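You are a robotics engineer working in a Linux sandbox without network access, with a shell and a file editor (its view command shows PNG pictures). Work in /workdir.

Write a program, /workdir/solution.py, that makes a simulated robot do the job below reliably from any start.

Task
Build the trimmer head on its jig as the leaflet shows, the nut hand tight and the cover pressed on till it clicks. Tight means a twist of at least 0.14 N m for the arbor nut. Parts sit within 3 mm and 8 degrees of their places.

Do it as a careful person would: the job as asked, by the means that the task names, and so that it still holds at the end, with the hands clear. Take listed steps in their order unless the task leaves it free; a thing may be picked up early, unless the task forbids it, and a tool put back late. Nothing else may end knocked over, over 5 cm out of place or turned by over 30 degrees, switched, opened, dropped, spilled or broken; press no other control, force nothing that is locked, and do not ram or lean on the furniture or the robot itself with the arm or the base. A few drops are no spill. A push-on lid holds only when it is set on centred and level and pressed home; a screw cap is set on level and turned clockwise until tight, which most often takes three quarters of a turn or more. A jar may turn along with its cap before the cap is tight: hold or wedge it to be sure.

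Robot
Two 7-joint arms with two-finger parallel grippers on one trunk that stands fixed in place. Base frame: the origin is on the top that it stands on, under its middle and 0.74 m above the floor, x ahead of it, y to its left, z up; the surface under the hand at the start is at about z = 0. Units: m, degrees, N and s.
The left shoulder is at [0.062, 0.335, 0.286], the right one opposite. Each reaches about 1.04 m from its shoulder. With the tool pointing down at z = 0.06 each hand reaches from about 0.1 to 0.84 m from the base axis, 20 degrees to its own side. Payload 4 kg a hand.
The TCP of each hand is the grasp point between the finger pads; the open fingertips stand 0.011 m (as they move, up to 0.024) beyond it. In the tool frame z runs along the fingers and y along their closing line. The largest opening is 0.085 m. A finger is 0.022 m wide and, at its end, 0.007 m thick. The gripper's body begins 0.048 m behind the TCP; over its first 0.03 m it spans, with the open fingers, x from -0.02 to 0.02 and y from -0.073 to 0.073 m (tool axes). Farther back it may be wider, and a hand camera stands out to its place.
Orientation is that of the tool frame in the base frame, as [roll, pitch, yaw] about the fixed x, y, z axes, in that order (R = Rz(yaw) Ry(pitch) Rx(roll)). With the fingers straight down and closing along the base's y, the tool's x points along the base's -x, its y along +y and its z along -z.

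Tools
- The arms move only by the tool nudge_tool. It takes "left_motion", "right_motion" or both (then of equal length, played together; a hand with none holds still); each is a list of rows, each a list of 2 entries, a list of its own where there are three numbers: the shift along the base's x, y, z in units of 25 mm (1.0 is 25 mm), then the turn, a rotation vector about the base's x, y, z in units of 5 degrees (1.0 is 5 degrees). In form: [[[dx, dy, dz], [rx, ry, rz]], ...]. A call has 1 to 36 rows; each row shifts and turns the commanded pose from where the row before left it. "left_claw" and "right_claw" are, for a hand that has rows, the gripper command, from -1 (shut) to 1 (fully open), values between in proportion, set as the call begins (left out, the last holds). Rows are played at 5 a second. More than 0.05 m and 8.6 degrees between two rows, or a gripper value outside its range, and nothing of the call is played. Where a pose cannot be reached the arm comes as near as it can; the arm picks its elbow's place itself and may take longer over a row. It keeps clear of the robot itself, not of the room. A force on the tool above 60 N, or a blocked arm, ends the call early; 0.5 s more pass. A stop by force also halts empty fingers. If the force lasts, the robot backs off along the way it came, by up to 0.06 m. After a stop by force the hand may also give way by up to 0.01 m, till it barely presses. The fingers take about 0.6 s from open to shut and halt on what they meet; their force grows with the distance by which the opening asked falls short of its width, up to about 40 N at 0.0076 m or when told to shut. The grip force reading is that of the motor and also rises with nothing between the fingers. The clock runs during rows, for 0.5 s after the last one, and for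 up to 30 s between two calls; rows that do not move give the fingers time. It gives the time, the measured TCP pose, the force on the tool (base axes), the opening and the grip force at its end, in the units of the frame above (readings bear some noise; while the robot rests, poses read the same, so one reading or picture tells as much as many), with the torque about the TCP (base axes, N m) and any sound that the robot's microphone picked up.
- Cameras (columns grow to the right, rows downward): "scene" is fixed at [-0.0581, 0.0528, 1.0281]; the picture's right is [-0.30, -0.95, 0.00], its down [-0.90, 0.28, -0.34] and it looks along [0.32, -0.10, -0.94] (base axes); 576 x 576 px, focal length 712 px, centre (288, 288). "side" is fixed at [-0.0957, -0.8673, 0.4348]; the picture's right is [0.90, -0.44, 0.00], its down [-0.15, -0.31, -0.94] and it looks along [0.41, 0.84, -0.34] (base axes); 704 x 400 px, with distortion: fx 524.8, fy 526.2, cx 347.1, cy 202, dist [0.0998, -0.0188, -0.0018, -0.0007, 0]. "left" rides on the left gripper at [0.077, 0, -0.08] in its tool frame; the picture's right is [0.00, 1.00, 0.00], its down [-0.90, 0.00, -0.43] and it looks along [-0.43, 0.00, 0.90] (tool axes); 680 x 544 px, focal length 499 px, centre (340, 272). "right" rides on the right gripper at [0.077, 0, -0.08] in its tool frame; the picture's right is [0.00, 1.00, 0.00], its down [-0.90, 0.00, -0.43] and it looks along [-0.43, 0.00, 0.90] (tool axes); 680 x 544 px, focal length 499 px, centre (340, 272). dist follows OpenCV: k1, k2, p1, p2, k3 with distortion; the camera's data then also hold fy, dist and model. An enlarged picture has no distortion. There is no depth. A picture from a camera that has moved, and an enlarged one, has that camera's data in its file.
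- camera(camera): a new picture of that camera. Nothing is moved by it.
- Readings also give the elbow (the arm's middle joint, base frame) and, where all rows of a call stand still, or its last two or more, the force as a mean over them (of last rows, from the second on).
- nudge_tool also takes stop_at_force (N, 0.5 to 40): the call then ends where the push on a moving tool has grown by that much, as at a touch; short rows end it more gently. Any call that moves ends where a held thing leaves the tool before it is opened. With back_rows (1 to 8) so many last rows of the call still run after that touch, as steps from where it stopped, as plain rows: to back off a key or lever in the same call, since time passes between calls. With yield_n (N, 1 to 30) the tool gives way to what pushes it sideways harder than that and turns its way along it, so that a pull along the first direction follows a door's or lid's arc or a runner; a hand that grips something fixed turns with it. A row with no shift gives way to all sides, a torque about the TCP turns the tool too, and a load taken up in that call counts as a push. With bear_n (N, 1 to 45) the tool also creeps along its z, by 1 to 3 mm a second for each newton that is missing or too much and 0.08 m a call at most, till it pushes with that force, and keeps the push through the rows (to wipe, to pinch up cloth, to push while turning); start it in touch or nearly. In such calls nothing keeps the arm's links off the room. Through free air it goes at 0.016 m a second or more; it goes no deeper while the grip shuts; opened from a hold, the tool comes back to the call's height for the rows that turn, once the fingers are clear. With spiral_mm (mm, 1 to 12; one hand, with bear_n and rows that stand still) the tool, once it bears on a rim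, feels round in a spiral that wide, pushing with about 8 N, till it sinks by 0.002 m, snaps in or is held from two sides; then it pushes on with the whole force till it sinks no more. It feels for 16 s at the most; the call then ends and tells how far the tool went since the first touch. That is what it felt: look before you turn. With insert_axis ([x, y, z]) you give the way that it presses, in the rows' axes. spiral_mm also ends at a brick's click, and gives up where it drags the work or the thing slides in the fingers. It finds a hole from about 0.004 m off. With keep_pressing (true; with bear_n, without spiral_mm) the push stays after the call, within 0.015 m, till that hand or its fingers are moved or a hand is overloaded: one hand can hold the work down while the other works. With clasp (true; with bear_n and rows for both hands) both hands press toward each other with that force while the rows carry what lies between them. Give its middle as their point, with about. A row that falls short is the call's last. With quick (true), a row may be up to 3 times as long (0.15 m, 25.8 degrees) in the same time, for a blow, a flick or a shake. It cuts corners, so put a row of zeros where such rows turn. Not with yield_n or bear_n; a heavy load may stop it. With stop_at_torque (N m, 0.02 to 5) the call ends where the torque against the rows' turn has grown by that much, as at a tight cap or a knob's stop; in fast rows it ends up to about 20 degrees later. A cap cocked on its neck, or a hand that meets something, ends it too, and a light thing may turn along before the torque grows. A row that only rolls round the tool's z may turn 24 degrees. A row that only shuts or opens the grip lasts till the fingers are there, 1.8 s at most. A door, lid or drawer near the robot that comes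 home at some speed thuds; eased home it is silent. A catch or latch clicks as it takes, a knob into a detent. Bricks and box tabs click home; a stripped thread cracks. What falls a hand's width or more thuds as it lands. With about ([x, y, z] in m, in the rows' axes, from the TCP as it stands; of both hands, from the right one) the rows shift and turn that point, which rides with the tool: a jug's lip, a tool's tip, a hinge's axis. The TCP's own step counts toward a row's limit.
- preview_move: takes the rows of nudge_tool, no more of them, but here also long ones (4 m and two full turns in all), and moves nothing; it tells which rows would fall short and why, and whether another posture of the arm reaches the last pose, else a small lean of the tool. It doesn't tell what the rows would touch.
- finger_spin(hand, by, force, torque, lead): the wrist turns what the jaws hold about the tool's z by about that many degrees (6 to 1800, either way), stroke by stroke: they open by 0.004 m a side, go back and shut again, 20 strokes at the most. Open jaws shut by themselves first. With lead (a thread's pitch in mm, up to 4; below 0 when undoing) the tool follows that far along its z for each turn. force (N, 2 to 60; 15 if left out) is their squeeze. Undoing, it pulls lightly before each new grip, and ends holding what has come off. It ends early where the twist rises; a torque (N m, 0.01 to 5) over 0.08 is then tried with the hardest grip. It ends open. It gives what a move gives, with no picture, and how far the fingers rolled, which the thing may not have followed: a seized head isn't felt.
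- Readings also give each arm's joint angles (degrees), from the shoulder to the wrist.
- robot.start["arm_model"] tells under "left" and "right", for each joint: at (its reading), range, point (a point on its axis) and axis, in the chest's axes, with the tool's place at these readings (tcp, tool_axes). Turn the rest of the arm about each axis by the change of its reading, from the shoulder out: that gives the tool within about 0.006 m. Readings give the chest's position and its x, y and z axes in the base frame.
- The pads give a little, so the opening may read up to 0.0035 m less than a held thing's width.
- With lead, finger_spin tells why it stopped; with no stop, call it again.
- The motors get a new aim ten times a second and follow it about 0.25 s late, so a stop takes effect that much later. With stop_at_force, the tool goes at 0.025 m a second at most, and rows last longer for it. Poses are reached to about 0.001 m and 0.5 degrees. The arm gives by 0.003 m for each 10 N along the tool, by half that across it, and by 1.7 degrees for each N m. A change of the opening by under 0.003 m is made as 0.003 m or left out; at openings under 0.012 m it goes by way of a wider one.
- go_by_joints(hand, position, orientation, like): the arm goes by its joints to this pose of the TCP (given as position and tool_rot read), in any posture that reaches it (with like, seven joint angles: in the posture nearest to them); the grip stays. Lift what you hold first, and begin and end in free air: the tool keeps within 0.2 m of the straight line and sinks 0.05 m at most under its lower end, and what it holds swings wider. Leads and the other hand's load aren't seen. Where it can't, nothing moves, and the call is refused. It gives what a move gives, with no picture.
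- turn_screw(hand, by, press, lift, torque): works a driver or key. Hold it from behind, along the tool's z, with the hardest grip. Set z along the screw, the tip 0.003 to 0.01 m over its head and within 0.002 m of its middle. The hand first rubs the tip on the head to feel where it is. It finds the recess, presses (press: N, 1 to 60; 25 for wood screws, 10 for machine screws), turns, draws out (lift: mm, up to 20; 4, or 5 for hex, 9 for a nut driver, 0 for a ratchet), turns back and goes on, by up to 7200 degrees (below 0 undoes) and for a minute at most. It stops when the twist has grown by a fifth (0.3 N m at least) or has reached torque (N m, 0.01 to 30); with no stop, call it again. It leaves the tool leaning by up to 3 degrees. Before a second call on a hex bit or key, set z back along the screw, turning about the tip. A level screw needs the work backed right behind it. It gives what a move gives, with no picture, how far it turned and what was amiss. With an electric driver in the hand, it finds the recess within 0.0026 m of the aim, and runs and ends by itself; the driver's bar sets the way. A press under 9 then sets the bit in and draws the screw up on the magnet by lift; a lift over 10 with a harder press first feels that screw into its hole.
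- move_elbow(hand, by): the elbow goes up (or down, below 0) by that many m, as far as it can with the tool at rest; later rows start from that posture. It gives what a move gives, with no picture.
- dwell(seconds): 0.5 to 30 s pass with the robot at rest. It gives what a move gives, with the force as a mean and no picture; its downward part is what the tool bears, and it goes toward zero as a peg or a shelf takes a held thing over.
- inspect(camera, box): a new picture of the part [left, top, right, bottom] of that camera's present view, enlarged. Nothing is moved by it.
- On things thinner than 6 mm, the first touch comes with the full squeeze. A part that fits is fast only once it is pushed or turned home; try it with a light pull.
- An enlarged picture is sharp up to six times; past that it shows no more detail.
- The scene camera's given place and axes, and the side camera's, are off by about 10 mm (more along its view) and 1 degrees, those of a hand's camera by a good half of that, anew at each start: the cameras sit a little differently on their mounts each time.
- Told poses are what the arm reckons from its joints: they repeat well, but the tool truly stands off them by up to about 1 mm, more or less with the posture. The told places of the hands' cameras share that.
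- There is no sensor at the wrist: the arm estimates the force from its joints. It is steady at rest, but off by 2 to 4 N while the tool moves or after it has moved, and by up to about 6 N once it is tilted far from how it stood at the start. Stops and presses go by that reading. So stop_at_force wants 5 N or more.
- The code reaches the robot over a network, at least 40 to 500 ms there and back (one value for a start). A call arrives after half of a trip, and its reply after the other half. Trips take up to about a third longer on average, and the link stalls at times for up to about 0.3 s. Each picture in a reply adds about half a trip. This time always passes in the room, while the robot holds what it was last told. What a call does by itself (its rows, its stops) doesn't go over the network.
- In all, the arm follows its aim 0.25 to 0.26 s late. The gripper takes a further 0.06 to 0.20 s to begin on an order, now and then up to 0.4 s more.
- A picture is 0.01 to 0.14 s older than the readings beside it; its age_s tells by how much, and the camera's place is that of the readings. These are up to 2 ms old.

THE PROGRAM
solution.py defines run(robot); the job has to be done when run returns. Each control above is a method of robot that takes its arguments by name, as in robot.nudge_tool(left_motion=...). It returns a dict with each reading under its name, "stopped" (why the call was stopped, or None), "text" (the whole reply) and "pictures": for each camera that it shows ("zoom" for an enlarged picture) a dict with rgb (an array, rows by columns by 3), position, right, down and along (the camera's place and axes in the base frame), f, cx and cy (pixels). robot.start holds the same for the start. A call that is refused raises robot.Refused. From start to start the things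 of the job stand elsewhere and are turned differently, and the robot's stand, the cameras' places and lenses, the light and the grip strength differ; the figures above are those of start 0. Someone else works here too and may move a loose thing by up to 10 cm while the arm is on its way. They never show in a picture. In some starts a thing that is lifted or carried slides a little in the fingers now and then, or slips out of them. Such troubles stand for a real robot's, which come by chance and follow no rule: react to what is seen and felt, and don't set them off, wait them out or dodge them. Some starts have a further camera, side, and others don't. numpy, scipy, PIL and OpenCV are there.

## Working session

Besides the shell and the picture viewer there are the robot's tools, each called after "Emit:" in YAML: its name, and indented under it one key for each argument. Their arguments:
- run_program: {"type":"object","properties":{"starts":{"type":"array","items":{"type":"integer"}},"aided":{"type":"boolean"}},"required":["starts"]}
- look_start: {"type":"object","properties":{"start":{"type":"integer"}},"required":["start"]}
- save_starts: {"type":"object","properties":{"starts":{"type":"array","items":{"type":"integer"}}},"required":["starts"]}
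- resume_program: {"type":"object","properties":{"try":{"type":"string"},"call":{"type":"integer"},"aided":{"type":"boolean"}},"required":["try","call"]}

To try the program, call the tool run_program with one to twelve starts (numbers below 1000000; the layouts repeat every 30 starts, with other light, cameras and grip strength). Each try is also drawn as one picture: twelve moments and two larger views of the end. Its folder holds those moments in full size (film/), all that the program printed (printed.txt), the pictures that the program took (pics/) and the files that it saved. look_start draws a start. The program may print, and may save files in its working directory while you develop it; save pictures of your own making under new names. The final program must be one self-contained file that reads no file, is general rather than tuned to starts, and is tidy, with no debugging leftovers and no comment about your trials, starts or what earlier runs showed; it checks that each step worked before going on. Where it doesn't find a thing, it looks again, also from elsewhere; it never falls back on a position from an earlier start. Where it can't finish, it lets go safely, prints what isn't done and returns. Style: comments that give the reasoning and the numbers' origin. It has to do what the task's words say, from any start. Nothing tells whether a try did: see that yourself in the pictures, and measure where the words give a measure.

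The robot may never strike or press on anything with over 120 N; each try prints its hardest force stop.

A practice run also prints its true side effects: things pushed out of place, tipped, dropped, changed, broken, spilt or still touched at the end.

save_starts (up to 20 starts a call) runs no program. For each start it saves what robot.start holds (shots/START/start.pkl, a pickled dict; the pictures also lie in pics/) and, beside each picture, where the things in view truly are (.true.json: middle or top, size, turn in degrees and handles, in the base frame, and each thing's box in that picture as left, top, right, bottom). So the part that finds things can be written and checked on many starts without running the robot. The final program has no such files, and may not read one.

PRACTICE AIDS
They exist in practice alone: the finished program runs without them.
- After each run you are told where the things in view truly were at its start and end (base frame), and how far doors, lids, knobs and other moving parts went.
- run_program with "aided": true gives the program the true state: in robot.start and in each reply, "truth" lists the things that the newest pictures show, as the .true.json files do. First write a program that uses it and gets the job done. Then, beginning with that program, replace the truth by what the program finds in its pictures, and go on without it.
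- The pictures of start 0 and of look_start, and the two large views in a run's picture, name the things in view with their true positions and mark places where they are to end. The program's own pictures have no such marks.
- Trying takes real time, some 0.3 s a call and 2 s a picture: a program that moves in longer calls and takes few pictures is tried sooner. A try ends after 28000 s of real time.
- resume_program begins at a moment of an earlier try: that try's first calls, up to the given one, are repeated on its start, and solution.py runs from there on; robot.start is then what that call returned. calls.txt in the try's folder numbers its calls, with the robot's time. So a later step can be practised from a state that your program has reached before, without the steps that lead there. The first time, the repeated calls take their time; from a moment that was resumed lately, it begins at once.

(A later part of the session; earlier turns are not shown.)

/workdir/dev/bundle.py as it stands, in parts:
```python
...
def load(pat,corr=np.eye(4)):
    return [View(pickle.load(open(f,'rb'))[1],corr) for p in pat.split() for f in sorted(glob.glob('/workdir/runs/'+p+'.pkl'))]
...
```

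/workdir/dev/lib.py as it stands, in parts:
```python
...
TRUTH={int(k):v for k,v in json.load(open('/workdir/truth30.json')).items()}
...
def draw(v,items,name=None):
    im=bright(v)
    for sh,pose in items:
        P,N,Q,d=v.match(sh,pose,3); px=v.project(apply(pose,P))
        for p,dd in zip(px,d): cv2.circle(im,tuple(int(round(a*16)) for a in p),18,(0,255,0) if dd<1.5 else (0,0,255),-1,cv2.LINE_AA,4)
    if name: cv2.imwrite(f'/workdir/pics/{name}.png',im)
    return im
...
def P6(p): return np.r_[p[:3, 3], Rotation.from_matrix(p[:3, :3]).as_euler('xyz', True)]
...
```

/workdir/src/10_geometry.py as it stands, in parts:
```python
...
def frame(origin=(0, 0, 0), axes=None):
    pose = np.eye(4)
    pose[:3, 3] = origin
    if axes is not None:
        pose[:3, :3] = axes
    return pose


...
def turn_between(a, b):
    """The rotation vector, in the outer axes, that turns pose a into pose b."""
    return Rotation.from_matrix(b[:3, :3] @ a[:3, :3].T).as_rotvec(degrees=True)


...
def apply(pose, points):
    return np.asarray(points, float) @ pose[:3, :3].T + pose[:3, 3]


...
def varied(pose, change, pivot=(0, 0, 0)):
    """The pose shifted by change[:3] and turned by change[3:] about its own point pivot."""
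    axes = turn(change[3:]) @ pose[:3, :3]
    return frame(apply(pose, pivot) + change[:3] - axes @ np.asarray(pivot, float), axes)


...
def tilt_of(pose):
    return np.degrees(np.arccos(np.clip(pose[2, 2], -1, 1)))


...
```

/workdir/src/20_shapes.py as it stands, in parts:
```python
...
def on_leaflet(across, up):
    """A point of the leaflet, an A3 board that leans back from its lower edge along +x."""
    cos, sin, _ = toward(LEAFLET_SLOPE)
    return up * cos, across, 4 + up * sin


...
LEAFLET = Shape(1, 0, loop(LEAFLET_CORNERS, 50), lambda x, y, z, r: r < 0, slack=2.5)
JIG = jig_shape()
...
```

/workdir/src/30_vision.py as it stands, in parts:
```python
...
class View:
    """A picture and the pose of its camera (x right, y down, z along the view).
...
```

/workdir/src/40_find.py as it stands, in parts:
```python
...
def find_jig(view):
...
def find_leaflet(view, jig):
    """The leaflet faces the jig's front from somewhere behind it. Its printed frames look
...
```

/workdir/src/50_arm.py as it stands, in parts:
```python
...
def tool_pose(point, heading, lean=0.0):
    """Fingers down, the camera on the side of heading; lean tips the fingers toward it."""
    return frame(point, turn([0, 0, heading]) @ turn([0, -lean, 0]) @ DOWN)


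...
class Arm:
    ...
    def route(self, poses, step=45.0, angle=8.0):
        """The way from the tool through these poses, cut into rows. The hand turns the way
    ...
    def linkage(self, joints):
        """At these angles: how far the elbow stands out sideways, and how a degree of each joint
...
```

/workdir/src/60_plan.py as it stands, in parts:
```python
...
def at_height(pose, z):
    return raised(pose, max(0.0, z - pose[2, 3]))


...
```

View /workdir/runs/038_start38/film.png

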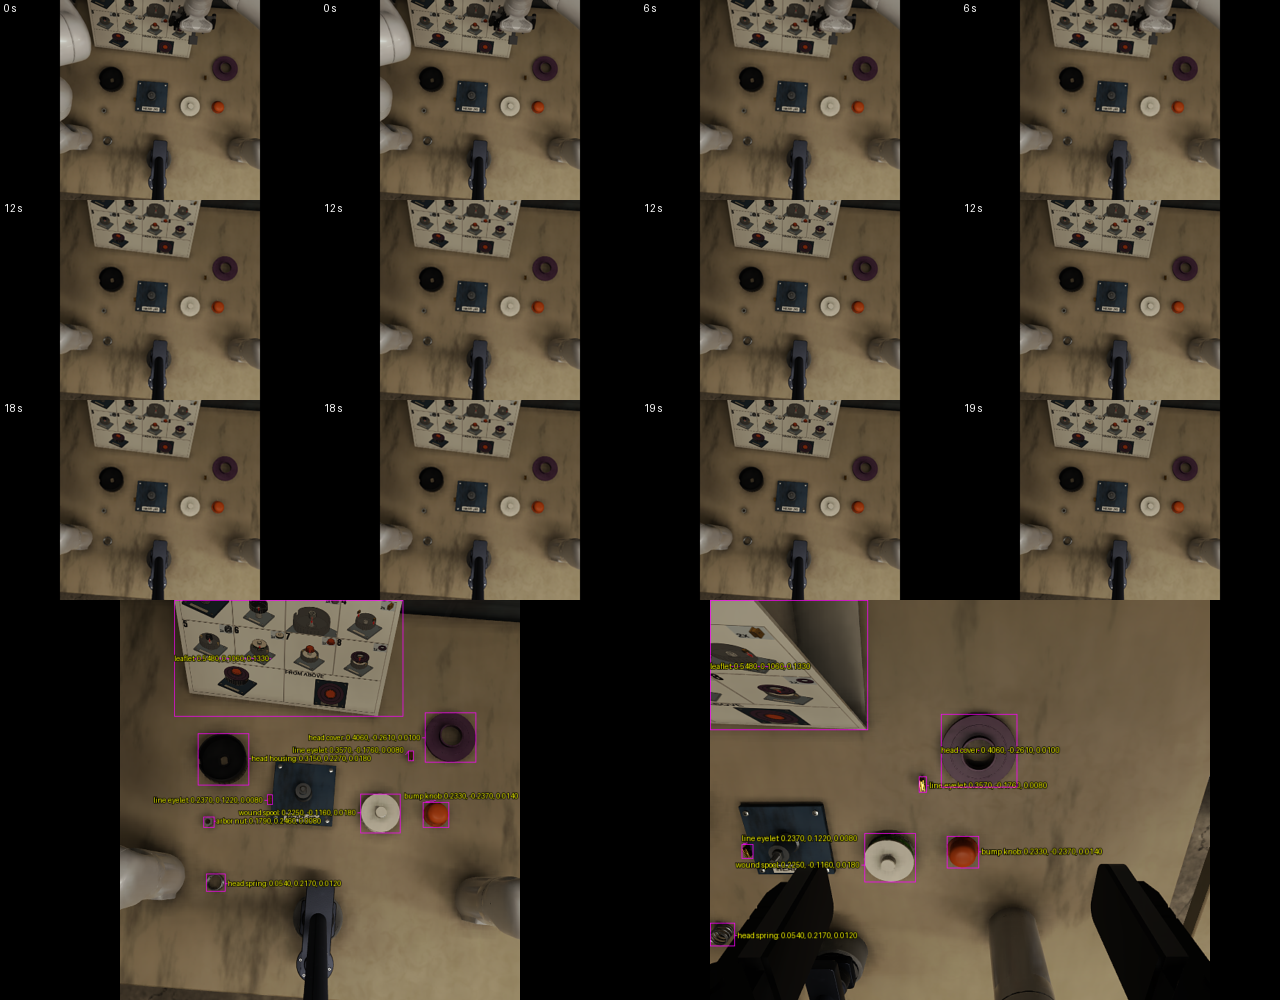

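Emit:
save_starts:
  starts: [38,41,60,61,62,63,64,65,66,67,68,69,70,71,72,73,74,75,76,77]

```text
shots/38: start.pkl, pics/000_scene.true.json, pics/000_right.true.json, pics/000_left.true.json, pics/000_side.true.json
shots/41: start.pkl, pics/000_scene.true.json, pics/000_right.true.json, pics/000_left.true.json, pics/000_side.true.json
shots/60: start.pkl, pics/000_scene.true.json, pics/000_right.true.json, pics/000_left.true.json, pics/000_side.true.json
shots/61: start.pkl, pics/000_scene.true.json, pics/000_right.true.json, pics/000_left.true.json, pics/000_side.true.json
shots/62: start.pkl, pics/000_scene.true.json, pics/000_right.true.json, pics/000_left.true.json, pics/000_side.true.json
shots/63: start.pkl, pics/000_scene.true.json, pics/000_right.true.json, pics/000_left.true.json, pics/000_side.true.json
shots/64: start.pkl, pics/000_scene.true.json, pics/000_right.true.json, pics/000_left.true.json, pics/000_side.true.json
shots/65: start.pkl, pics/000_scene.true.json, pics/000_right.true.json, pics/000_left.true.json, pics/000_side.true.json
shots/66: start.pkl, pics/000_scene.true.json, pics/000_right.true.json, pics/000_left.true.json, pics/000_side.true.json
shots/67: start.pkl, pics/000_scene.true.json, pics/000_right.true.json, pics/000_left.true.json, pics/000_side.true.json
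shots/68: start.pkl, pics/000_scene.true.json, pics/000_right.true.json, pics/000_left.true.json, pics/000_side.true.json
shots/69: start.pkl, pics/000_scene.true.json, pics/000_right.true.json, pics/000_left.true.json, pics/000_side.true.json
shots/70: start.pkl, pics/000_scene.true.json, pics/000_right.true.json, pics/000_left.true.json, pics/000_side.true.json
shots/71: start.pkl, pics/000_scene.true.json, pics/000_right.true.json, pics/000_left.true.json, pics/000_side.true.json
shots/72: start.pkl, pics/000_scene.true.json, pics/000_right.true.json, pics/000_left.true.json, pics/000_side.true.json
shots/73: start.pkl, pics/000_scene.true.json, pics/000_right.true.json, pics/000_left.true.json, pics/000_side.true.json
shots/74: start.pkl, pics/000_scene.true.json, pics/000_right.true.json, pics/000_left.true.json, pics/000_side.true.json
shots/75: start.pkl, pics/000_scene.true.json, pics/000_right.true.json, pics/000_left.true.json, pics/000_side.true.json
shots/76: start.pkl, pics/000_scene.true.json, pics/000_right.true.json, pics/000_left.true.json, pics/000_side.true.json
shots/77: start.pkl, pics/000_scene.true.json, pics/000_right.true.json, pics/000_left.true.json, pics/000_side.true.json
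```

```bash
cd /workdir && cat > /tmp/t.py <<'EOF'
exec(open('/workdir/dev/lib.py').read())
for s in sorted(map(int,os.listdir('shots')),key=lambda s:(s%30,s)):
    st=pickle.load(open(f'shots/{s}/start.pkl','rb'))
    print(s,*[(np.array(st[n+'_position'])*1000).round().astype(int).tolist() for n in('left','right')],*[np.round(st[n+'_joint angles']).astype(int).tolist() for n in('left','right')], (1000*np.array(st['pictures']['scene']['position'])).round().astype(int).tolist(), round(st['pictures']['scene']['f']))
print(st['arm_model']['left']['range'])
EOF
python3 /tmp/t.py
```

```text
0 [360, 109, 365] [419, -189, 352] [18, 9, -21, 86, 3, 85, 140] [-22, 19, -60, 86, 16, 85, 142] [-58, 53, 1028] 712
60 [439, 136, 312] [400, -227, 357] [9, 18, -25, 85, 8, 78, 146] [-40, 19, -76, 90, 18, 86, 143] [68, 130, 1048] 630
1 [490, 235, 282] [454, -76, 336] [-29, 37, -73, 86, 35, 83, 135] [21, 23, -18, 74, 7, 85, 142] [566, 368, 1040] 672
61 [452, 303, 291] [454, -78, 324] [-46, 32, -79, 94, 32, 81, 143] [20, 23, -19, 76, 7, 82, 141] [689, 292, 1033] 609
2 [436, 324, 358] [435, -146, 314] [-52, 25, -79, 86, 24, 89, 153] [-2, 20, -40, 86, 12, 79, 142] [127, 305, 954] 700
62 [500, 321, 283] [448, -107, 322] [-39, 35, -69, 86, 32, 82, 149] [12, 21, -26, 80, 9, 81, 142] [109, 14, 1001] 663
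3 [539, 70, 298] [529, -395, 308] [16, 36, -25, 61, 14, 86, 142] [26, 30, 58, 79, -25, 85, -150] [100, -27, 1047] 497
63 [537, 85, 291] [465, -339, 284] [11, 36, -31, 65, 18, 84, 141] [47, 24, 71, 95, -24, 77, -153] [-74, -30, 1003] 751
4 [460, 0, 374] [421, -429, 265] [30, 30, -19, 55, 9, 96, 134] [42, 27, 83, 103, -28, 75, -132] [-3, -38, 1117] 683
64 [544, 30, 288] [418, -440, 338] [24, 39, -18, 56, 11, 86, 141] [31, 12, 60, 92, -11, 82, -150] [-96, -4, 788] 292
5 [412, 206, 344] [430, -162, 307] [-30, 19, -67, 89, 18, 84, 142] [-8, 19, -44, 89, 14, 77, 142] [458, 189, 1077] 553
65 [439, 135, 349] [436, -148, 328] [7, 18, -28, 80, 8, 85, 145] [-4, 19, -41, 84, 13, 81, 142] [722, 236, 1014] 569
6 [448, 102, 301] [457, -295, 318] [8, 24, -34, 82, 13, 78, 138] [-44, 35, -85, 89, 35, 88, 139] [52, -68, 1040] 713
66 [450, 92, 314] [468, -276, 307] [15, 22, -24, 79, 9, 80, 141] [-36, 29, -69, 88, 27, 82, 146] [-22, -55, 1016] 742
7 [431, 159, 346] [422, -182, 326] [-4, 17, -39, 83, 11, 84, 145] [-13, 17, -47, 89, 12, 80, 145] [57, 121, 1103] 589
67 [419, 189, 356] [408, -212, 362] [-24, 20, -64, 85, 18, 86, 140] [-23, 13, -52, 87, 10, 85, 151] [53, -186, 1109] 568
8 [409, 210, 313] [438, -138, 312] [-13, 12, -40, 95, 8, 76, 153] [-1, 20, -40, 85, 13, 79, 141] [-92, 173, 1001] 608
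38 [504, 370, 310] [454, -70, 268] [37, 30, 70, 84, -28, 85, -148] [16, 27, -28, 82, 12, 74, 136] [75, 12, 1082] 731
68 [542, 299, 268] [363, -99, 344] [-33, 45, -75, 79, 43, 87, 142] [21, 11, -20, 89, 4, 81, 139] [-71, -139, 1005] 546
9 [493, 370, 346] [372, -52, 308] [15, 18, 29, 80, -9, 85, -166] [34, 16, -11, 88, 3, 77, 136] [78, 98, 1110] 658
69 [524, 405, 274] [374, -40, 334] [30, 35, 69, 84, -32, 83, -141] [38, 16, -7, 82, 2, 82, 136] [363, -703, 746] 707
10 [411, 206, 335] [420, -187, 351] [-35, 28, -83, 90, 28, 87, 130] [-15, 16, -48, 86, 12, 84, 146] [629, 344, 1024] 636
70 [408, 211, 361] [422, -183, 303] [-33, 19, -72, 87, 18, 87, 142] [-13, 18, -47, 92, 13, 76, 144] [663, 485, 1345] 791
11 [413, 472, 305] [375, -35, 295] [2, 11, 30, 96, -6, 74, -151] [39, 18, -5, 87, 2, 75, 135] [-65, -115, 1074] 690
41 [400, 369, 296] [376, 14, 351] [113, -44, 72, 104, 42, 92, 135] [48, 21, 1, 72, 0, 87, 133] [-218, 350, 1384] 791
71 [422, 463, 354] [374, -36, 341] [20, 13, 52, 88, -10, 84, -148] [38, 17, -7, 81, 2, 83, 135] [13, 40, 1119] 599
12 [500, 416, 300] [372, -54, 342] [24, 25, 54, 85, -20, 80, -149] [34, 15, -10, 83, 2, 82, 136] [-19, 148, 1069] 690
72 [453, 411, 266] [376, 2, 360] [37, 26, 71, 98, -25, 74, -141] [46, 20, 0, 72, 0, 88, 134] [-117, -5, 1368] 791
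13 [457, 51, 374] [457, -352, 303] [30, 24, -8, 63, 4, 92, 142] [48, 24, 74, 94, -23, 80, -151] [-77, 111, 1134] 791
73 [456, 61, 373] [521, -347, 275] [23, 24, -19, 65, 8, 92, 140] [35, 30, 60, 86, -27, 79, -153] [-1, -35, 1152] 641
14 [470, 273, 342] [438, -139, 302] [-34, 26, -67, 82, 24, 87, 149] [0, 21, -38, 87, 13, 77, 141] [28, 11, 1090] 603
74 [471, 271, 323] [439, -138, 266] [-29, 23, -55, 85, 19, 82, 154] [0, 22, -37, 92, 14, 71, 140] [-107, 109, 1038] 705
15 [427, 171, 338] [480, -255, 308] [-1, 15, -32, 86, 8, 81, 149] [-33, 33, -73, 85, 32, 85, 140] [28, 93, 1029] 558
75 [422, 184, 314] [493, -230, 314] [-2, 14, -31, 91, 7, 77, 150] [-24, 30, -61, 81, 26, 84, 144] [71, 183, 1011] 590
16 [458, 291, 292] [436, -147, 354] [133, -47, 80, 95, 46, 94, 127] [3, 17, -32, 80, 9, 85, 145] [78, 264, 1051] 706
76 [408, 211, 349] [441, -132, 276] [1, 9, -21, 90, 3, 82, 158] [2, 22, -36, 90, 14, 73, 140] [8, -30, 1067] 748
17 [431, 157, 279] [480, -255, 304] [-5, 20, -42, 92, 14, 72, 141] [-30, 29, -64, 86, 26, 82, 145] [-49, 66, 994] 674
77 [450, 93, 282] [466, -280, 351] [12, 24, -29, 84, 12, 75, 138] [-39, 30, -76, 82, 29, 91, 145] [116, 90, 1028] 621
18 [498, 217, 305] [436, -143, 302] [-16, 28, -49, 81, 21, 81, 147] [-1, 20, -38, 88, 12, 77, 142] [53, 131, 1064] 578
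19 [413, 202, 354] [426, -174, 317] [-5, 11, -30, 88, 5, 83, 155] [-10, 17, -45, 89, 12, 78, 144] [822, 441, 1427] 791
20 [454, 72, 367] [397, -232, 372] [21, 23, -19, 68, 7, 90, 141] [-42, 18, -77, 88, 17, 88, 145] [78, 36, 1094] 602
21 [429, 164, 370] [416, -195, 314] [1, 15, -31, 80, 8, 87, 148] [-11, 14, -40, 93, 9, 77, 150] [-201, 239, 664] 660
22 [460, 10, 374] [378, -262, 362] [35, 28, -6, 57, 3, 95, 140] [120, -28, 74, 96, 27, 92, 133] [-96, -38, 1030] 591
23 [533, 475, 286] [452, -84, 278] [12, 32, 51, 77, -24, 82, -142] [12, 26, -30, 83, 13, 75, 137] [725, 423, 1092] 678
24 [462, 394, 287] [365, -86, 352] [28, 19, 51, 94, -15, 74, -155] [25, 12, -17, 86, 3, 83, 138] [629, 376, 1064] 523
25 [474, 265, 276] [363, -99, 360] [-21, 22, -42, 91, 15, 73, 157] [25, 10, -15, 86, 3, 84, 140] [-63, -72, 1064] 687
26 [417, 194, 353] [444, -119, 309] [-10, 13, -39, 86, 8, 84, 151] [5, 22, -35, 83, 12, 79, 140] [10, 84, 1028] 615
27 [433, 155, 339] [432, -158, 287] [3, 16, -30, 84, 8, 82, 147] [-7, 21, -44, 91, 15, 74, 141] [-2, 22, 1057] 664
28 [463, 286, 308] [374, -39, 373] [-38, 26, -67, 89, 24, 81, 150] [41, 16, -2, 76, 1, 88, 137] [-101, 132, 1027] 699
29 [418, 190, 326] [427, -170, 294] [-6, 13, -34, 90, 8, 79, 151] [-10, 19, -45, 92, 14, 75, 142] [477, 15, 1042] 544
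[[-175.0, 175.0], [-126.0, 126.0], [-175.0, 175.0], [2.0, 145.0], [-175.0, 175.0], [-117.0, 117.0], [-175.0, 175.0]]
```

```bash
cd /workdir && cat > /tmp/t.py <<'EOF'
exec(open('/workdir/dev/lib.py').read())
print(json.dumps(json.load(open('shots/38/pics/000_scene.true.json')))[-700:])
print(TRUTH[8])
st=pickle.load(open('shots/38/start.pkl','rb')); v=View(st['pictures']['scene']); jig=find_jig(v); print(P6(jig)); lf=find_leaflet(v,jig); print(P6(lf), apply(lf,on_leaflet(0,150)))
draw(v,[(JIG,jig),(LEAFLET,lf)],'a')
EOF
python3 /tmp/t.py; head -8 runs/031_start16/log.txt | cut -c1-200;  head -8 runs/031_start22/log.txt | cut -c1-200
```

```text
, "box": [346, 279, 403, 335]}, {"name": "bump knob", "centre": [0.233, -0.237, 0.014], "size": [0.053, 0.053, 0.028], "yaw": -114.0, "tilt": 0, "foot_top_z": [0.0, 0.028], "box": [436, 291, 473, 327]}, {"name": "arbor nut", "centre": [0.179, 0.246, 0.008], "size": [0.019, 0.022, 0.016], "yaw": 33.0, "tilt": 0, "foot_top_z": [0.0, 0.016], "box": [120, 312, 135, 327]}, {"name": "head cover", "centre": [0.406, -0.261, 0.01], "size": [0.11, 0.11, 0.019], "yaw": 1.0, "tilt": 0, "foot_top_z": [0.0, 0.019], "box": [439, 162, 512, 233]}, {"name": "leaflet", "centre": [0.548, 0.106, 0.133], "size": [0.42, 0.193, 0.265], "yaw": -93.0, "tilt": 0, "foot_top_z": [0.0, 0.265], "box": [78, 0, 380, 167]}]}
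[{'name': 'head housing', 'centre': [0.315, 0.227, 0.018], 'size': [0.099, 0.104, 0.036], 'yaw': 104.0, 'tilt': 0, 'foot_top_z': [0.0, 0.036], 'box': [295, 0, 457, 83]}, {'name': 'line eyelet', 'centre': [0.237, 0.122, 0.008], 'size': [0.007, 0.018, 0.016], 'yaw': 100.0, 'tilt': 0, 'foot_top_z': [0.0, 0.016]}, {'name': 'line eyelet', 'centre': [0.357, -0.176, 0.008], 'size': [0.007, 0.018, 0.016], 'yaw': 94.0, 'tilt': 0, 'foot_top_z': [0.0, 0.016]}, {'name': 'head spring', 'centre': [0.054, 0.217, 0.012], 'size': [0.034, 0.034, 0.024], 'yaw': 142.0, 'tilt': 0, 'foot_top_z': [0.0, 0.024]}, {'name': 'wound spool', 'centre': [0.225, -0.116, 0.018], 'size': [0.08, 0.08, 0.035], 'yaw': 161.0, 'tilt': 0, 'foot_top_z': [0.0, 0.035]}, {'name': 'bump knob', 'centre': [0.233, -0.237, 0.014], 'size': [0.053, 0.053, 0.028], 'yaw': -114.0, 'tilt': 0, 'foot_top_z': [0.0, 0.028]}, {'name': 'arbor nut', 'centre': [0.179, 0.246, 0.008], 'size': [0.019, 0.022, 0.016], 'yaw': 33.0, 'tilt': 0, 'foot_top_z': [0.0, 0.016]}, {'name': 'head cover', 'centre': [0.406, -0.261, 0.01], 'size': [0.11, 0.11, 0.019], 'yaw': 1.0, 'tilt': 0, 'foot_top_z': [0.0, 0.019]}, {'name': 'leaflet', 'centre': [0.548, 0.106, 0.133], 'size': [0.42, 0.193, 0.265], 'yaw': -93.0, 'tilt': 0, 'foot_top_z': [0.0, 0.265], 'box': [0, 183, 544, 544]}]
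[236.08  57.03   0.     0.     0.    -0.83]
[430.94 113.04   0.     0.     0.    -3.75] [505.78 108.13 133.9 ]
. l 0.0 __init__/__init__ [458.5 291.1 291.9] h180 t0 F [0. 0. 0.] w85.3
. r 0.0 __init__/__init__ [ 435.7 -147.2 354.1] h180 t0 F [0. 0. 0.] w85.3
. l 5.8 park/move [504.9 309.5 441.2] h0 t0 F [ 2. -3. 0.] w85.3
. l 7.2 unwind/move [377.1 325.8 396.9] h0 t0 F [ 3. -1. 0.] w85.3
. l 13.9 park/unwind [377.1 325.4 396.4] h-0 t0 F [ 3. -4. 0.] w85.3
. l 15.3 unwind/move [505.2 310.3 441.6] h0 t0 F [ 1. -0. 1.] w85.3
. r 20.9 park/move [ 499.8 -319.9 441.8] h-0 t0 F [ 0. 0. -0.] w85.3
. l 27.7 travel/move [363.6 -24.8 140.1] h-170 t0 F [ 2. -1. -0.] w85.3
. l 0.0 __init__/__init__ [460.1 10.2 373.5] h180 t0 F [0. 0. 0.] w85.3
. r 0.0 __init__/__init__ [ 377.7 -261.6 361.8] h180 t0 F [0. 0. 0.] w85.3
. l 5.7 park/move [503.5 318.6 440.4] h0 t0 F [ 0. -1. 0.] w85.3
. r 11.3 park/move [ 504.2 -310. 440.5] h-0 t0 F [ 0. -1. 0.] w85.3
. r 12.8 unwind/move [ 378.4 -327.3 396.5] h0 t0 F [ 1. -1. 2.] w85.3
. r 19.8 park/unwind [ 378. -327.3 396.9] h0 t0 F [ 2. -1. 1.] w85.3
. r 21.1 unwind/move [ 504.4 -309.7 439.9] h-0 t0 F [-0. 0. 2.] w85.3
. l 28.1 travel/move [287.6 -52.4 138.7] h180 t0 F [-1. -0. 1.] w85.3
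```

View /workdir/pics/a.png

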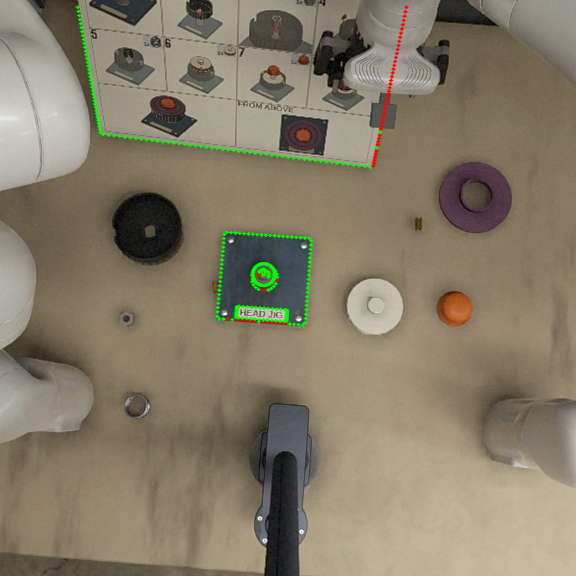

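Emit:
save_starts:
  starts: [78,79,80,81,82,83,84,85,86,87,88,89,90,91,92,93,94,95,96,97]

```text
shots/78: start.pkl, pics/000_scene.true.json, pics/000_right.true.json, pics/000_left.true.json, pics/000_side.true.json
shots/79: start.pkl, pics/000_scene.true.json, pics/000_right.true.json, pics/000_left.true.json, pics/000_side.true.json
shots/80: start.pkl, pics/000_scene.true.json, pics/000_right.true.json, pics/000_left.true.json, pics/000_side.true.json
shots/81: start.pkl, pics/000_scene.true.json, pics/000_right.true.json, pics/000_left.true.json, pics/000_side.true.json
shots/82: start.pkl, pics/000_scene.true.json, pics/000_right.true.json, pics/000_left.true.json, pics/000_side.true.json
shots/83: start.pkl, pics/000_scene.true.json, pics/000_right.true.json, pics/000_left.true.json, pics/000_side.true.json
shots/84: start.pkl, pics/000_scene.true.json, pics/000_right.true.json, pics/000_left.true.json, pics/000_side.true.json
shots/85: start.pkl, pics/000_scene.true.json, pics/000_right.true.json, pics/000_left.true.json, pics/000_side.true.json
shots/86: start.pkl, pics/000_scene.true.json, pics/000_right.true.json, pics/000_left.true.json, pics/000_side.true.json
shots/87: start.pkl, pics/000_scene.true.json, pics/000_right.true.json, pics/000_left.true.json, pics/000_side.true.json
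shots/88: start.pkl, pics/000_scene.true.json, pics/000_right.true.json, pics/000_left.true.json, pics/000_side.true.json
shots/89: start.pkl, pics/000_scene.true.json, pics/000_right.true.json, pics/000_left.true.json, pics/000_side.true.json
shots/90: start.pkl, pics/000_scene.true.json, pics/000_right.true.json, pics/000_left.true.json, pics/000_side.true.json
shots/91: start.pkl, pics/000_scene.true.json, pics/000_right.true.json, pics/000_left.true.json, pics/000_side.true.json
shots/92: start.pkl, pics/000_scene.true.json, pics/000_right.true.json, pics/000_left.true.json, pics/000_side.true.json
shots/93: start.pkl, pics/000_scene.true.json, pics/000_right.true.json, pics/000_left.true.json, pics/000_side.true.json
shots/94: start.pkl, pics/000_scene.true.json, pics/000_right.true.json, pics/000_left.true.json, pics/000_side.true.json
shots/95: start.pkl, pics/000_scene.true.json, pics/000_right.true.json, pics/000_left.true.json, pics/000_side.true.json
shots/96: start.pkl, pics/000_scene.true.json, pics/000_right.true.json, pics/000_left.true.json, pics/000_side.true.json
shots/97: start.pkl, pics/000_scene.true.json, pics/000_right.true.json, pics/000_left.true.json, pics/000_side.true.json
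```

Emit:
save_starts:
  starts: [98,99,100,101,102,103,104,105,106,107,108,109,110,111,112,113,114,115,116,117]

```text
shots/98: start.pkl, pics/000_scene.true.json, pics/000_right.true.json, pics/000_left.true.json, pics/000_side.true.json
shots/99: start.pkl, pics/000_scene.true.json, pics/000_right.true.json, pics/000_left.true.json, pics/000_side.true.json
shots/100: start.pkl, pics/000_scene.true.json, pics/000_right.true.json, pics/000_left.true.json, pics/000_side.true.json
shots/101: start.pkl, pics/000_scene.true.json, pics/000_right.true.json, pics/000_left.true.json, pics/000_side.true.json
shots/102: start.pkl, pics/000_scene.true.json, pics/000_right.true.json, pics/000_left.true.json, pics/000_side.true.json
shots/103: start.pkl, pics/000_scene.true.json, pics/000_right.true.json, pics/000_left.true.json, pics/000_side.true.json
shots/104: start.pkl, pics/000_scene.true.json, pics/000_right.true.json, pics/000_left.true.json, pics/000_side.true.json
shots/105: start.pkl, pics/000_scene.true.json, pics/000_right.true.json, pics/000_left.true.json, pics/000_side.true.json
shots/106: start.pkl, pics/000_scene.true.json, pics/000_right.true.json, pics/000_left.true.json, pics/000_side.true.json
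shots/107: start.pkl, pics/000_scene.true.json, pics/000_right.true.json, pics/000_left.true.json, pics/000_side.true.json
shots/108: start.pkl, pics/000_scene.true.json, pics/000_right.true.json, pics/000_left.true.json, pics/000_side.true.json
shots/109: start.pkl, pics/000_scene.true.json, pics/000_right.true.json, pics/000_left.true.json, pics/000_side.true.json
shots/110: start.pkl, pics/000_scene.true.json, pics/000_right.true.json, pics/000_left.true.json, pics/000_side.true.json
shots/111: start.pkl, pics/000_scene.true.json, pics/000_right.true.json, pics/000_left.true.json, pics/000_side.true.json
shots/112: start.pkl, pics/000_scene.true.json, pics/000_right.true.json, pics/000_left.true.json, pics/000_side.true.json
shots/113: start.pkl, pics/000_scene.true.json, pics/000_right.true.json, pics/000_left.true.json, pics/000_side.true.json
shots/114: start.pkl, pics/000_scene.true.json, pics/000_right.true.json, pics/000_left.true.json, pics/000_side.true.json
shots/115: start.pkl, pics/000_scene.true.json, pics/000_right.true.json, pics/000_left.true.json, pics/000_side.true.json
shots/116: start.pkl, pics/000_scene.true.json, pics/000_right.true.json, pics/000_left.true.json, pics/000_side.true.json
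shots/117: start.pkl, pics/000_scene.true.json, pics/000_right.true.json, pics/000_left.true.json, pics/000_side.true.json
```

Emit:
save_starts:
  starts: [118,119,120,121,122,123,124,125,126,127,128,129,130,131,132,133,134,135,136,137]

```text
shots/118: start.pkl, pics/000_scene.true.json, pics/000_right.true.json, pics/000_left.true.json, pics/000_side.true.json
shots/119: start.pkl, pics/000_scene.true.json, pics/000_right.true.json, pics/000_left.true.json, pics/000_side.true.json
shots/120: start.pkl, pics/000_scene.true.json, pics/000_right.true.json, pics/000_left.true.json, pics/000_side.true.json
shots/121: start.pkl, pics/000_scene.true.json, pics/000_right.true.json, pics/000_left.true.json, pics/000_side.true.json
shots/122: start.pkl, pics/000_scene.true.json, pics/000_right.true.json, pics/000_left.true.json, pics/000_side.true.json
shots/123: start.pkl, pics/000_scene.true.json, pics/000_right.true.json, pics/000_left.true.json, pics/000_side.true.json
shots/124: start.pkl, pics/000_scene.true.json, pics/000_right.true.json, pics/000_left.true.json, pics/000_side.true.json
shots/125: start.pkl, pics/000_scene.true.json, pics/000_right.true.json, pics/000_left.true.json, pics/000_side.true.json
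shots/126: start.pkl, pics/000_scene.true.json, pics/000_right.true.json, pics/000_left.true.json, pics/000_side.true.json
shots/127: start.pkl, pics/000_scene.true.json, pics/000_right.true.json, pics/000_left.true.json, pics/000_side.true.json
shots/128: start.pkl, pics/000_scene.true.json, pics/000_right.true.json, pics/000_left.true.json, pics/000_side.true.json
shots/129: start.pkl, pics/000_scene.true.json, pics/000_right.true.json, pics/000_left.true.json, pics/000_side.true.json
shots/130: start.pkl, pics/000_scene.true.json, pics/000_right.true.json, pics/000_left.true.json, pics/000_side.true.json
shots/131: start.pkl, pics/000_scene.true.json, pics/000_right.true.json, pics/000_left.true.json, pics/000_side.true.json
shots/132: start.pkl, pics/000_scene.true.json, pics/000_right.true.json, pics/000_left.true.json, pics/000_side.true.json
shots/133: start.pkl, pics/000_scene.true.json, pics/000_right.true.json, pics/000_left.true.json, pics/000_side.true.json
shots/134: start.pkl, pics/000_scene.true.json, pics/000_right.true.json, pics/000_left.true.json, pics/000_side.true.json
shots/135: start.pkl, pics/000_scene.true.json, pics/000_right.true.json, pics/000_left.true.json, pics/000_side.true.json
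shots/136: start.pkl, pics/000_scene.true.json, pics/000_right.true.json, pics/000_left.true.json, pics/000_side.true.json
shots/137: start.pkl, pics/000_scene.true.json, pics/000_right.true.json, pics/000_left.true.json, pics/000_side.true.json
```

```bash
cd /workdir && cat > /tmp/t.py <<'EOF'
exec(open('/workdir/dev/lib.py').read())
WALL=(1,5,10,19,21,23,24,29)
starts=sorted(map(int,os.listdir('shots')),key=lambda s:(s%30,s))
for s in starts:
    class R: start=pickle.load(open(f'shots/{s}/start.pkl','rb'))
    st=R.start
    for n in ('left','right'):
        a=Arm(R,n); j=a.joints; e=a.linkage(j)[0]
        if j[1]<5 or e>150 or (s%30 in WALL and e>45) or abs(j[::2][:3]).max()>88 or abs(j[6])>160 or abs(a.pose[1,3])>480: print(s,'WALL'*(s%30 in WALL),n,a.pose[:3,3].round(),j.round(),'E%.0f'%e)
    sc=st['pictures']['scene']
    odd={k:v for k,v in sc.items() if k in('dist','model','fy')}
    if odd or sc['f']<480 or sc['along'][2]>-.85 or sc['rgb'].shape!=(576,576,3): print('   cam',s,(1000*np.array(sc['position'])).round(),np.array(sc['along']),round(sc['f']),sc['rgb'].shape,odd)
print({(st['pictures'][n]['rgb'].shape,'dist' in st['pictures'][n]) for s in starts for st in [pickle.load(open(f'shots/{s}/start.pkl','rb'))] for n in ('left','right')}, np.percentile([pickle.load(open(f'shots/{s}/start.pkl','rb'))['pictures']['left']['f'] for s in starts],[0,10,50,90,100]))
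EOF
python3 /tmp/t.py
```

```text
90  right [ 464. -283.  308.] [-41.  36. -83.  89.  36.  87. 138.] E165
120  right [ 464. -283.  297.] [-41.  37. -84.  90.  37.  86. 136.] E170
1 WALL left [490. 235. 282.] [-29.  37. -73.  86.  35.  83. 135.] E124
61 WALL left [452. 303. 291.] [-46.  32. -79.  94.  32.  81. 143.] E161
91 WALL left [517. 354. 284.] [  23.   24.   39.   85.  -16.   76. -162.] E-67
62  left [500. 321. 283.] [-39.  35. -69.  86.  32.  82. 149.] E151
92  left [390. 244. 342.] [125. -27.  81.  97.  27.  87. 134.] E150
122  left [450. 306. 288.] [-47.  37. -87.  94.  38.  85. 137.] E188
93  right [ 376. -264.  368.] [119. -28.  74.  95.  27.  93. 134.] E166
   cam 64 [-96.  -4. 788.] [ 0.38 -0.02 -0.92] 292 (576, 576, 3) {}
94  right [ 542. -482.  272.] [  10.   34.   50.   77.  -26.   81. -142.] E-41
124  right [ 464. -516.  331.] [   2.   21.   40.   80.  -13.   84. -142.] E-5
   cam 124 [-95.  -1. 788.] [ 0.4  -0.   -0.92] 259 (576, 576, 3) {}
5 WALL left [412. 206. 344.] [-30.  19. -67.  89.  18.  84. 142.] E68
6  right [ 457. -295.  318.] [-44.  35. -85.  89.  35.  88. 139.] E171
96  right [ 435. -326.  315.] [-53.  38. -93.  93.  38.  90. 139.] E204
127  right [ 396. -234.  370.] [-44.  26. -91.  88.  26.  92. 134.] E129
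68  left [542. 299. 268.] [-33.  45. -75.  79.  43.  87. 142.] E163
98  left [498. 321. 286.] [-40.  35. -70.  86.  33.  82. 148.] E154
9  left [493. 370. 346.] [  15.   18.   29.   80.   -9.   85. -166.] E-33
   cam 69 [ 363. -703.  746.] [-0.01  0.73 -0.68] 707 (576, 576, 3) {}
99  left [428. 335. 323.] [121. -42.  76.  96.  40.  94. 135.] E234
10 WALL left [411. 206. 335.] [-35.  28. -83.  90.  28.  87. 130.] E114
70 WALL left [408. 211. 361.] [-33.  19. -72.  87.  18.  87. 142.] E77
100 WALL left [430. 162. 359.] [-16.  22. -61.  81.  19.  88. 137.] E47
41  left [400. 369. 296.] [113. -44.  72. 104.  42.  92. 135.] E266
102  left [362. 284. 338.] [116. -34.  68. 103.  31.  91. 129.] E203
132  left [482. 493. 325.] [   8.   23.   45.   80.  -16.   84. -144.] E-22
103  right [ 458. -294.  338.] [-44.  32. -82.  85.  32.  90. 142.] E156
133  right [ 374. -268.  332.] [120. -32.  74. 102.  30.  88. 130.] E185
16  left [458. 291. 292.] [133. -47.  80.  95.  46.  94. 127.] E219
136  left [478. 258. 269.] [ -9.  20. -26.  92.   9.  71. 162.] E23
107  right [ 466. -280.  310.] [-40.  36. -82.  88.  35.  87. 138.] E159
79 WALL left [467. 278. 366.] [-35.  24. -65.  79.  22.  90. 152.] E98
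   cam 109 [1132.  415.  835.] [-0.6  -0.34 -0.73] 501 (576, 576, 3) {}
80  right [ 441. -318.  285.] [-50.  41. -92.  96.  41.  86. 135.] E212
110  right [ 464. -283.  296.] [-42.  37. -84.  90.  38.  86. 136.] E170
   cam 21 [-201.  239.  664.] [ 0.74 -0.23 -0.63] 660 (576, 576, 3) {}
22  right [ 378. -262.  362.] [120. -28.  74.  96.  27.  92. 133.] E167
112  right [ 408. -360.  296.] [114. -41.  77. 103.  39.  89. 138.] E245
113 WALL left [385. 252. 313.] [-50.  26. -90. 100.  26.  81. 136.] E141
114 WALL left [367. 278. 334.] [119. -35.  69. 103.  32.  91. 127.] E204
116  left [446. 311. 284.] [-48.  37. -86.  96.  37.  83. 138.] E190
119 WALL left [460. 290. 283.] [-26.  19. -43.  93.  14.  73. 161.] E61
{((544, 680, 3), False)} [498.8 498.8 498.8 498.8 498.8]
```

```bash
cd /workdir && cat > /tmp/t.py <<'EOF'
exec(open('/workdir/dev/lib.py').read())
WALL=(1,5,10,19,21,23,24,29)
def fk(a,j):
    link=frame()
    for pivot,axis,angle in zip(a.pivots,a.model['axis'],j-a.model['at']): link=varied(link,np.append([0,0,0],angle*(link[:3,:3]@axis)),pivot)
    return link@frame(a.pivots[-1],np.array(a.model['tool_axes']).T)
def sim(a,j,way):
    J=[j]
    for p,q in zip(way,way[1:]):
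        quarter=np.append((q-p)[:3,3],turn_between(p,q))/4
        for _ in range(4): j=j+np.linalg.pinv(a.linkage(j)[1])@quarter
        J.append(j)
    return np.array(J)
starts=sorted(map(int,os.listdir('shots')),key=lambda s:(s%30,s))
LIM=np.array([175,126,175,145,175,117,175])
for s in starts:
    class R: start=pickle.load(open(f'shots/{s}/start.pkl','rb'))
    for n in ('left','right'):
        a=Arm(R,n); j=a.joints; x,y,z=a.shoulder
        for drawn in [R.start['pictures']['scene']['position'][0]>.2]:
            pose=tool_pose((x + 240, 0.95 * y, z + 220) if drawn else (x + 440, (0.7 if a.by_wall else 0.95) * y, z + 155), 0)
            J=sim(a,j,a.route([at_height(a.pose,340),at_height(pose,340),pose])); m=(LIM-abs(J)).min(0)
            E=np.array([a.linkage(q)[0] for q in J])
            if m.min()<8 or j[1]<0 or (s%30 in WALL and E.max()>E[0]+10 and E.max()>40):
                print(s,'WALL'*(s%30 in WALL),n,'drawn'*drawn,'margin',m.round(),'E %.0f %.0f %.0f'%(E[0],E.max(),E[-1]),J[-1].round())
            if j[1]<0:
                j0=sim(a,j,a.route([at_height(a.pose,380)]))[-1]; P=np.array([np.r_[fk(a,q)[:3,3],180-tilt_of(fk(a,q)),a.linkage(q)[0]] for q in np.linspace(j0,[0,0,0,90,0,90,0],21)]); P[:,1]*=a.side
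                print('      joints: min',P.min(0).round(),'max',P.max(0).round(), j0.round())
EOF
python3 /tmp/t.py
```

```text
Traceback (most recent call last):
  File "/tmp/t.py", line 25, in <module>
    print(s,'WALL'*(s%30 in WALL),n,'drawn'*drawn,'margin',m.round(),'E %.0f %.0f %.0f'%(E[0],E.max(),E[-1]),J[-1].round())
                                    ~~~~~~~^~~~~~
TypeError: can't multiply sequence by non-int of type 'numpy.bool'
```

```bash
cd /workdir && sed -i "s/\[0\]>.2\]:/[0]>.2]:\n            drawn=bool(drawn)/" /tmp/t.py && python3 /tmp/t.py; cp /tmp/t.py dev/opening.py
```

```text
1 WALL left drawn margin [116.  89. 101.  59. 140.   5.  37.] E 124 124 -74 [-59. -11. -45.  76.  -8. 112.  12.]
1 WALL right drawn margin [154. 103. 157.  64. 168.   6.  33.] E -58 9 8 [  9.  -7.   5.  77.   1. 111.  -4.]
61 WALL left drawn margin [ 96.  94.  94.  52. 143.   3.  29.] E 161 161 -128 [-79. -17. -52.  76. -14. 114.  23.]
61 WALL right drawn margin [155. 103. 156.  64. 168.   7.  34.] E -56 8 7 [  7.  -8.   3.  77.   0. 110.  -4.]
91 WALL left drawn margin [145. 102. 135.  60. 160.   6.  11.] E -67 31 31 [ 30.  -9.  21.  77.   3. 111.  -8.]
91 WALL right drawn margin [166. 103. 142.  62. 162.   6.  36.] E -22 0 -9 [ -9.  -7.  -9.  76.  -1. 111.  -0.]
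121 WALL left drawn margin [149. 114. 137.  60. 168.   6.  23.] E 16 16 -26 [-26.  -8. -22.  76.  -3. 111.   3.]
121 WALL right drawn margin [150. 106. 132.  56. 162.   6.  32.] E 17 17 -25 [-25.  -8. -21.  76.  -3. 111.   3.]
92  left  margin [ 19.  99.  37.  48. 148.  14.  42.] E 150 150 52 [156. -22. 138.  60.  15. 103. -12.]
      joints: min [355. 244. 380.   0.   8.] max [389. 329. 443.   9. 149.] [125. -26.  79.  91.  26.  93. 135.]
93  right  margin [ 20.  98.  39.  50. 148.  13.  41.] E 166 166 55 [155. -23. 136.  59.  16. 104. -12.]
      joints: min [346. 264. 380.   0.   8.] max [377. 329. 441.   9. 165.] [119. -28.  73.  93.  27.  95. 135.]
5 WALL left drawn margin [116. 107. 108.  56. 157.   5.  33.] E 68 68 -73 [-59. -11. -44.  76.  -8. 112.  12.]
5 WALL right drawn margin [148. 107. 130.  56. 161.   6.  32.] E 21 21 -27 [-27.  -8. -23.  76.  -3. 111.   3.]
65 WALL left drawn margin [167. 108. 146.  63. 166.   6.  30.] E -15 1 -7 [ -8.  -7.  -8.  76.  -1. 111.  -1.]
65 WALL right drawn margin [153. 107. 134.  61. 162.   6.  33.] E 10 10 -22 [-22.  -8. -19.  76.  -3. 111.   2.]
95 WALL left drawn margin [157. 118. 154.  59. 172.   6.  34.] E -18 5 -3 [ -3.  -7.  -5.  76.  -1. 111.  -2.]
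95 WALL right drawn margin [157. 108. 138.  63. 164.   6.  31.] E 3 4 -17 [-18.  -7. -16.  76.  -2. 111.   1.]
125 WALL left drawn margin [155. 116. 146.  52. 170.   6.  18.] E 8 8 -20 [-20.  -8. -18.  76.  -2. 111.   2.]
125 WALL right drawn margin [147. 108. 130.  56. 162.   6.  30.] E 23 23 -28 [-28.  -8. -24.  76.  -3. 111.   3.]
69  left drawn margin [117.  91. 105.  61. 142.   6.  31.] E -120 71 71 [ 58. -12.  40.  78.   8. 111. -16.]
69  right drawn margin [137. 110. 161.  60. 173.   6.  39.] E -72 21 20 [ 20.  -8.  14.  77.   2. 111.  -6.]
99  left  margin [  20.   68.   99.   49.  100.  -21. -131.] E 234 238 149 [155. -58.  49.  60.  75. 138. 306.]
      joints: min [341. 325. 380.   0.   8.] max [428. 362. 475.  13. 221.] [122. -39.  74.  87.  38. 102. 138.]
10 WALL left drawn margin [ 92.  98.  91.  55. 147.   2.  44.] E 114 114 -139 [-83. -18. -52.  76. -16. 115.  26.]
10 WALL right drawn margin [141. 110. 127.  59. 163.   6.  28.] E 30 30 -35 [-34.  -8. -28.  76.  -4. 111.   5.]
70 WALL left drawn margin [110. 107. 103.  58. 157.   5.  34.] E 77 77 -87 [-65. -12. -47.  76. -10. 112.  15.]
70 WALL right drawn margin [142. 108. 128.  53. 162.   6.  29.] E 30 30 -34 [-33.  -8. -27.  76.  -4. 111.   4.]
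100 WALL left drawn margin [132. 104. 114.  63. 156.   6.  38.] E 47 47 -46 [-43.  -9. -34.  76.  -5. 111.   7.]
100 WALL right drawn margin [146. 109. 129.  62. 163.   6.  30.] E 23 23 -28 [-29.  -8. -25.  76.  -3. 111.   3.]
130 WALL left drawn margin [163. 115. 151.  54. 170.   6.  20.] E -0 0 -12 [-12.  -7. -12.  76.  -2. 111.   0.]
130 WALL right drawn margin [162. 103. 139.  59. 162.   6.  35.] E -12 0 -12 [-13.  -7. -12.  76.  -2. 111.   0.]
41  left  margin [  20.   67.  103.   41.   99.  -22. -131.] E 266 266 145 [155. -59.  48.  60.  76. 139. 306.]
      joints: min [328. 326. 380.   0.   7.] max [398. 380. 468.  12. 242.] [112. -40.  68.  91.  37. 103. 140.]
102  left  margin [ 22.  92.  42.  42. 144.  13.  46.] E 203 203 60 [153. -23. 133.  59.  17. 104. -13.]
      joints: min [330. 284. 380.   0.   8.] max [374. 329. 443.   9. 195.] [115. -32.  66.  96.  29.  97. 131.]
133  right  margin [ 21.  94.  40.  43. 145.  13.  45.] E 185 185 58 [154. -23. 135.  60.  17. 104. -13.]
      joints: min [340. 268. 380.   0.   8.] max [374. 329. 444.   9. 178.] [119. -30.  71.  94.  28.  96. 132.]
16  left  margin [ 23.  79.  45.  50. 129.  13.  45.] E 219 219 67 [152. -24. 130.  60.  19. 104. -15.]
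      joints: min [345. 290. 380.   0.   9.] max [457. 348. 492.  15. 219.] [134. -42.  77.  81.  42. 105. 132.]
136  left drawn margin [161. 106. 149.  54. 166.   6.  12.] E 23 23 -14 [-14.  -8. -13.  76.  -2. 111.   1.]
136  right drawn margin [151. 106. 134.  50. 162.   6.  30.] E 15 15 -24 [-24.  -8. -21.  76.  -3. 111.   2.]
19 WALL left drawn margin [156. 115. 145.  57. 170.   6.  20.] E 7 7 -18 [-19.  -7. -17.  76.  -2. 111.   1.]
19 WALL right drawn margin [146. 109. 130.  56. 163.   6.  30.] E 24 24 -29 [-29.  -8. -24.  76.  -3. 111.   3.]
79 WALL left drawn margin [122. 102. 110.  65. 153.   5.  23.] E 98 98 -63 [-53. -10. -41.  76.  -7. 112.  10.]
79 WALL right drawn margin [148. 107. 130.  58. 162.   6.  32.] E 20 20 -27 [-27.  -8. -23.  76.  -3. 111.   3.]
109 WALL left drawn margin [152. 113. 140.  50. 167.   6.  22.] E 13 13 -23 [-23.  -8. -20.  76.  -3. 111.   2.]
109 WALL right drawn margin [157. 104. 136.  57. 161.   6.  34.] E 0 3 -17 [-18.  -8. -16.  76.  -2. 111.   1.]
81 WALL left drawn margin [159. 110. 142.  60. 167.   6.  27.] E 2 2 -15 [-16.  -7. -14.  76.  -2. 111.   1.]
81 WALL right drawn margin [161. 111. 144.  63. 167.   6.  27.] E -1 1 -14 [-14.  -7. -13.  76.  -2. 111.   0.]
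111 WALL left drawn margin [167. 118. 159.  56. 173.   6.  16.] E -4 1 -7 [ -8.  -7.  -8.  76.  -1. 111.  -0.]
111 WALL right drawn margin [144. 108. 128.  53. 161.   6.  30.] E 27 27 -31 [-31.  -8. -26.  76.  -4. 111.   4.]
22  right  margin [ 20.  98.  39.  49. 148.  13.  42.] E 167 167 55 [155. -22. 136.  60.  16. 104. -12.]
      joints: min [346. 262. 380.   0.   8.] max [377. 329. 442.   9. 165.] [120. -28.  74.  93.  27.  95. 134.]
112  right  margin [  21.   68.   98.   42.  102.  -20. -132.] E 245 248 151 [154. -58.  51.  60.  73. 137. 307.]
      joints: min [339. 327. 380.   0.   7.] max [406. 372. 464.  11. 222.] [113. -36.  72.  90.  35. 100. 143.]
23 WALL left drawn margin [143.  94. 124.  65. 151.   6.  31.] E -45 33 33 [ 32.  -9.  23.  77.   4. 111.  -8.]
23 WALL right drawn margin [162. 100. 145.  62. 162.   6.  37.] E -38 2 -4 [ -5.  -8.  -6.  77.  -1. 111.  -1.]
83 WALL left drawn margin [132. 103. 123.  61. 157.   6.  19.] E -78 45 45 [ 43. -10.  31.  77.   5. 111. -11.]
83 WALL right drawn margin [150. 102. 160.  67. 169.   6.  34.] E -73 12 12 [ 13.  -8.   8.  77.   1. 111.  -5.]
113 WALL left drawn margin [ 57. 100.  42.  45. 149.   6.  38.] E 141 141 53 [-118.   11. -133.   76.    8.  111.  -13.]
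113 WALL right drawn margin [151.  96. 124.  64. 152.   6.  46.] E -6 8 -25 [-24.  -8. -21.  76.  -3. 111.   3.]
24 WALL left drawn margin [129. 107. 123.  51. 160.   6.  18.] E -64 50 50 [ 46. -10.  33.  77.   6. 111. -12.]
24 WALL right drawn margin [150. 114. 158.  58. 172.   6.  37.] E -35 9 5 [  5.  -7.   1.  76.   0. 111.  -3.]
84 WALL left drawn margin [111.  98. 103.  56. 148.   5.  29.] E -116 81 81 [ 64. -13.  44.  77.  10. 112. -18.]
84 WALL right drawn margin [149. 115. 160.  59. 172.   6.  36.] E -36 10 6 [  6.  -7.   3.  76.   0. 111.  -3.]
114 WALL left drawn margin [ 56.  91. 106.  42. 143.   6.  48.] E 204 204 72 [ 59. -11.  40.  77.   8. 111. -16.]
      joints: min [331. 278. 380.   0.   8.] max [374. 329. 447.   9. 196.] [118. -33.  67.  95.  30.  98. 129.]
114 WALL right drawn margin [154. 116. 155.  59. 172.   6.  36.] E -27 7 1 [  1.  -7.  -1.  76.  -0. 111.  -2.]
29 WALL left drawn margin [154. 113. 140.  55. 167.   6.  24.] E 11 11 -21 [-21.  -7. -19.  76.  -3. 111.   2.]
29 WALL right drawn margin [146. 107. 129.  53. 161.   6.  31.] E 25 25 -30 [-29.  -8. -25.  76.  -3. 111.   4.]
89 WALL left drawn margin [163. 112. 149.  53. 169.   6.  23.] E -2 0 -12 [-12.  -7. -11.  76.  -2. 111.   0.]
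89 WALL right drawn margin [148. 108. 130.  59. 162.   6.  32.] E 20 20 -27 [-27.  -8. -23.  76.  -3. 111.   3.]
119 WALL left drawn margin [139. 107. 131.  52. 161.   6.  12.] E 61 61 -38 [-36.  -8. -30.  76.  -4. 111.   5.]
119 WALL right drawn margin [162. 107. 141.  63. 164.   6.  32.] E -7 1 -12 [-13.  -7. -12.  76.  -2. 111.   0.]
```

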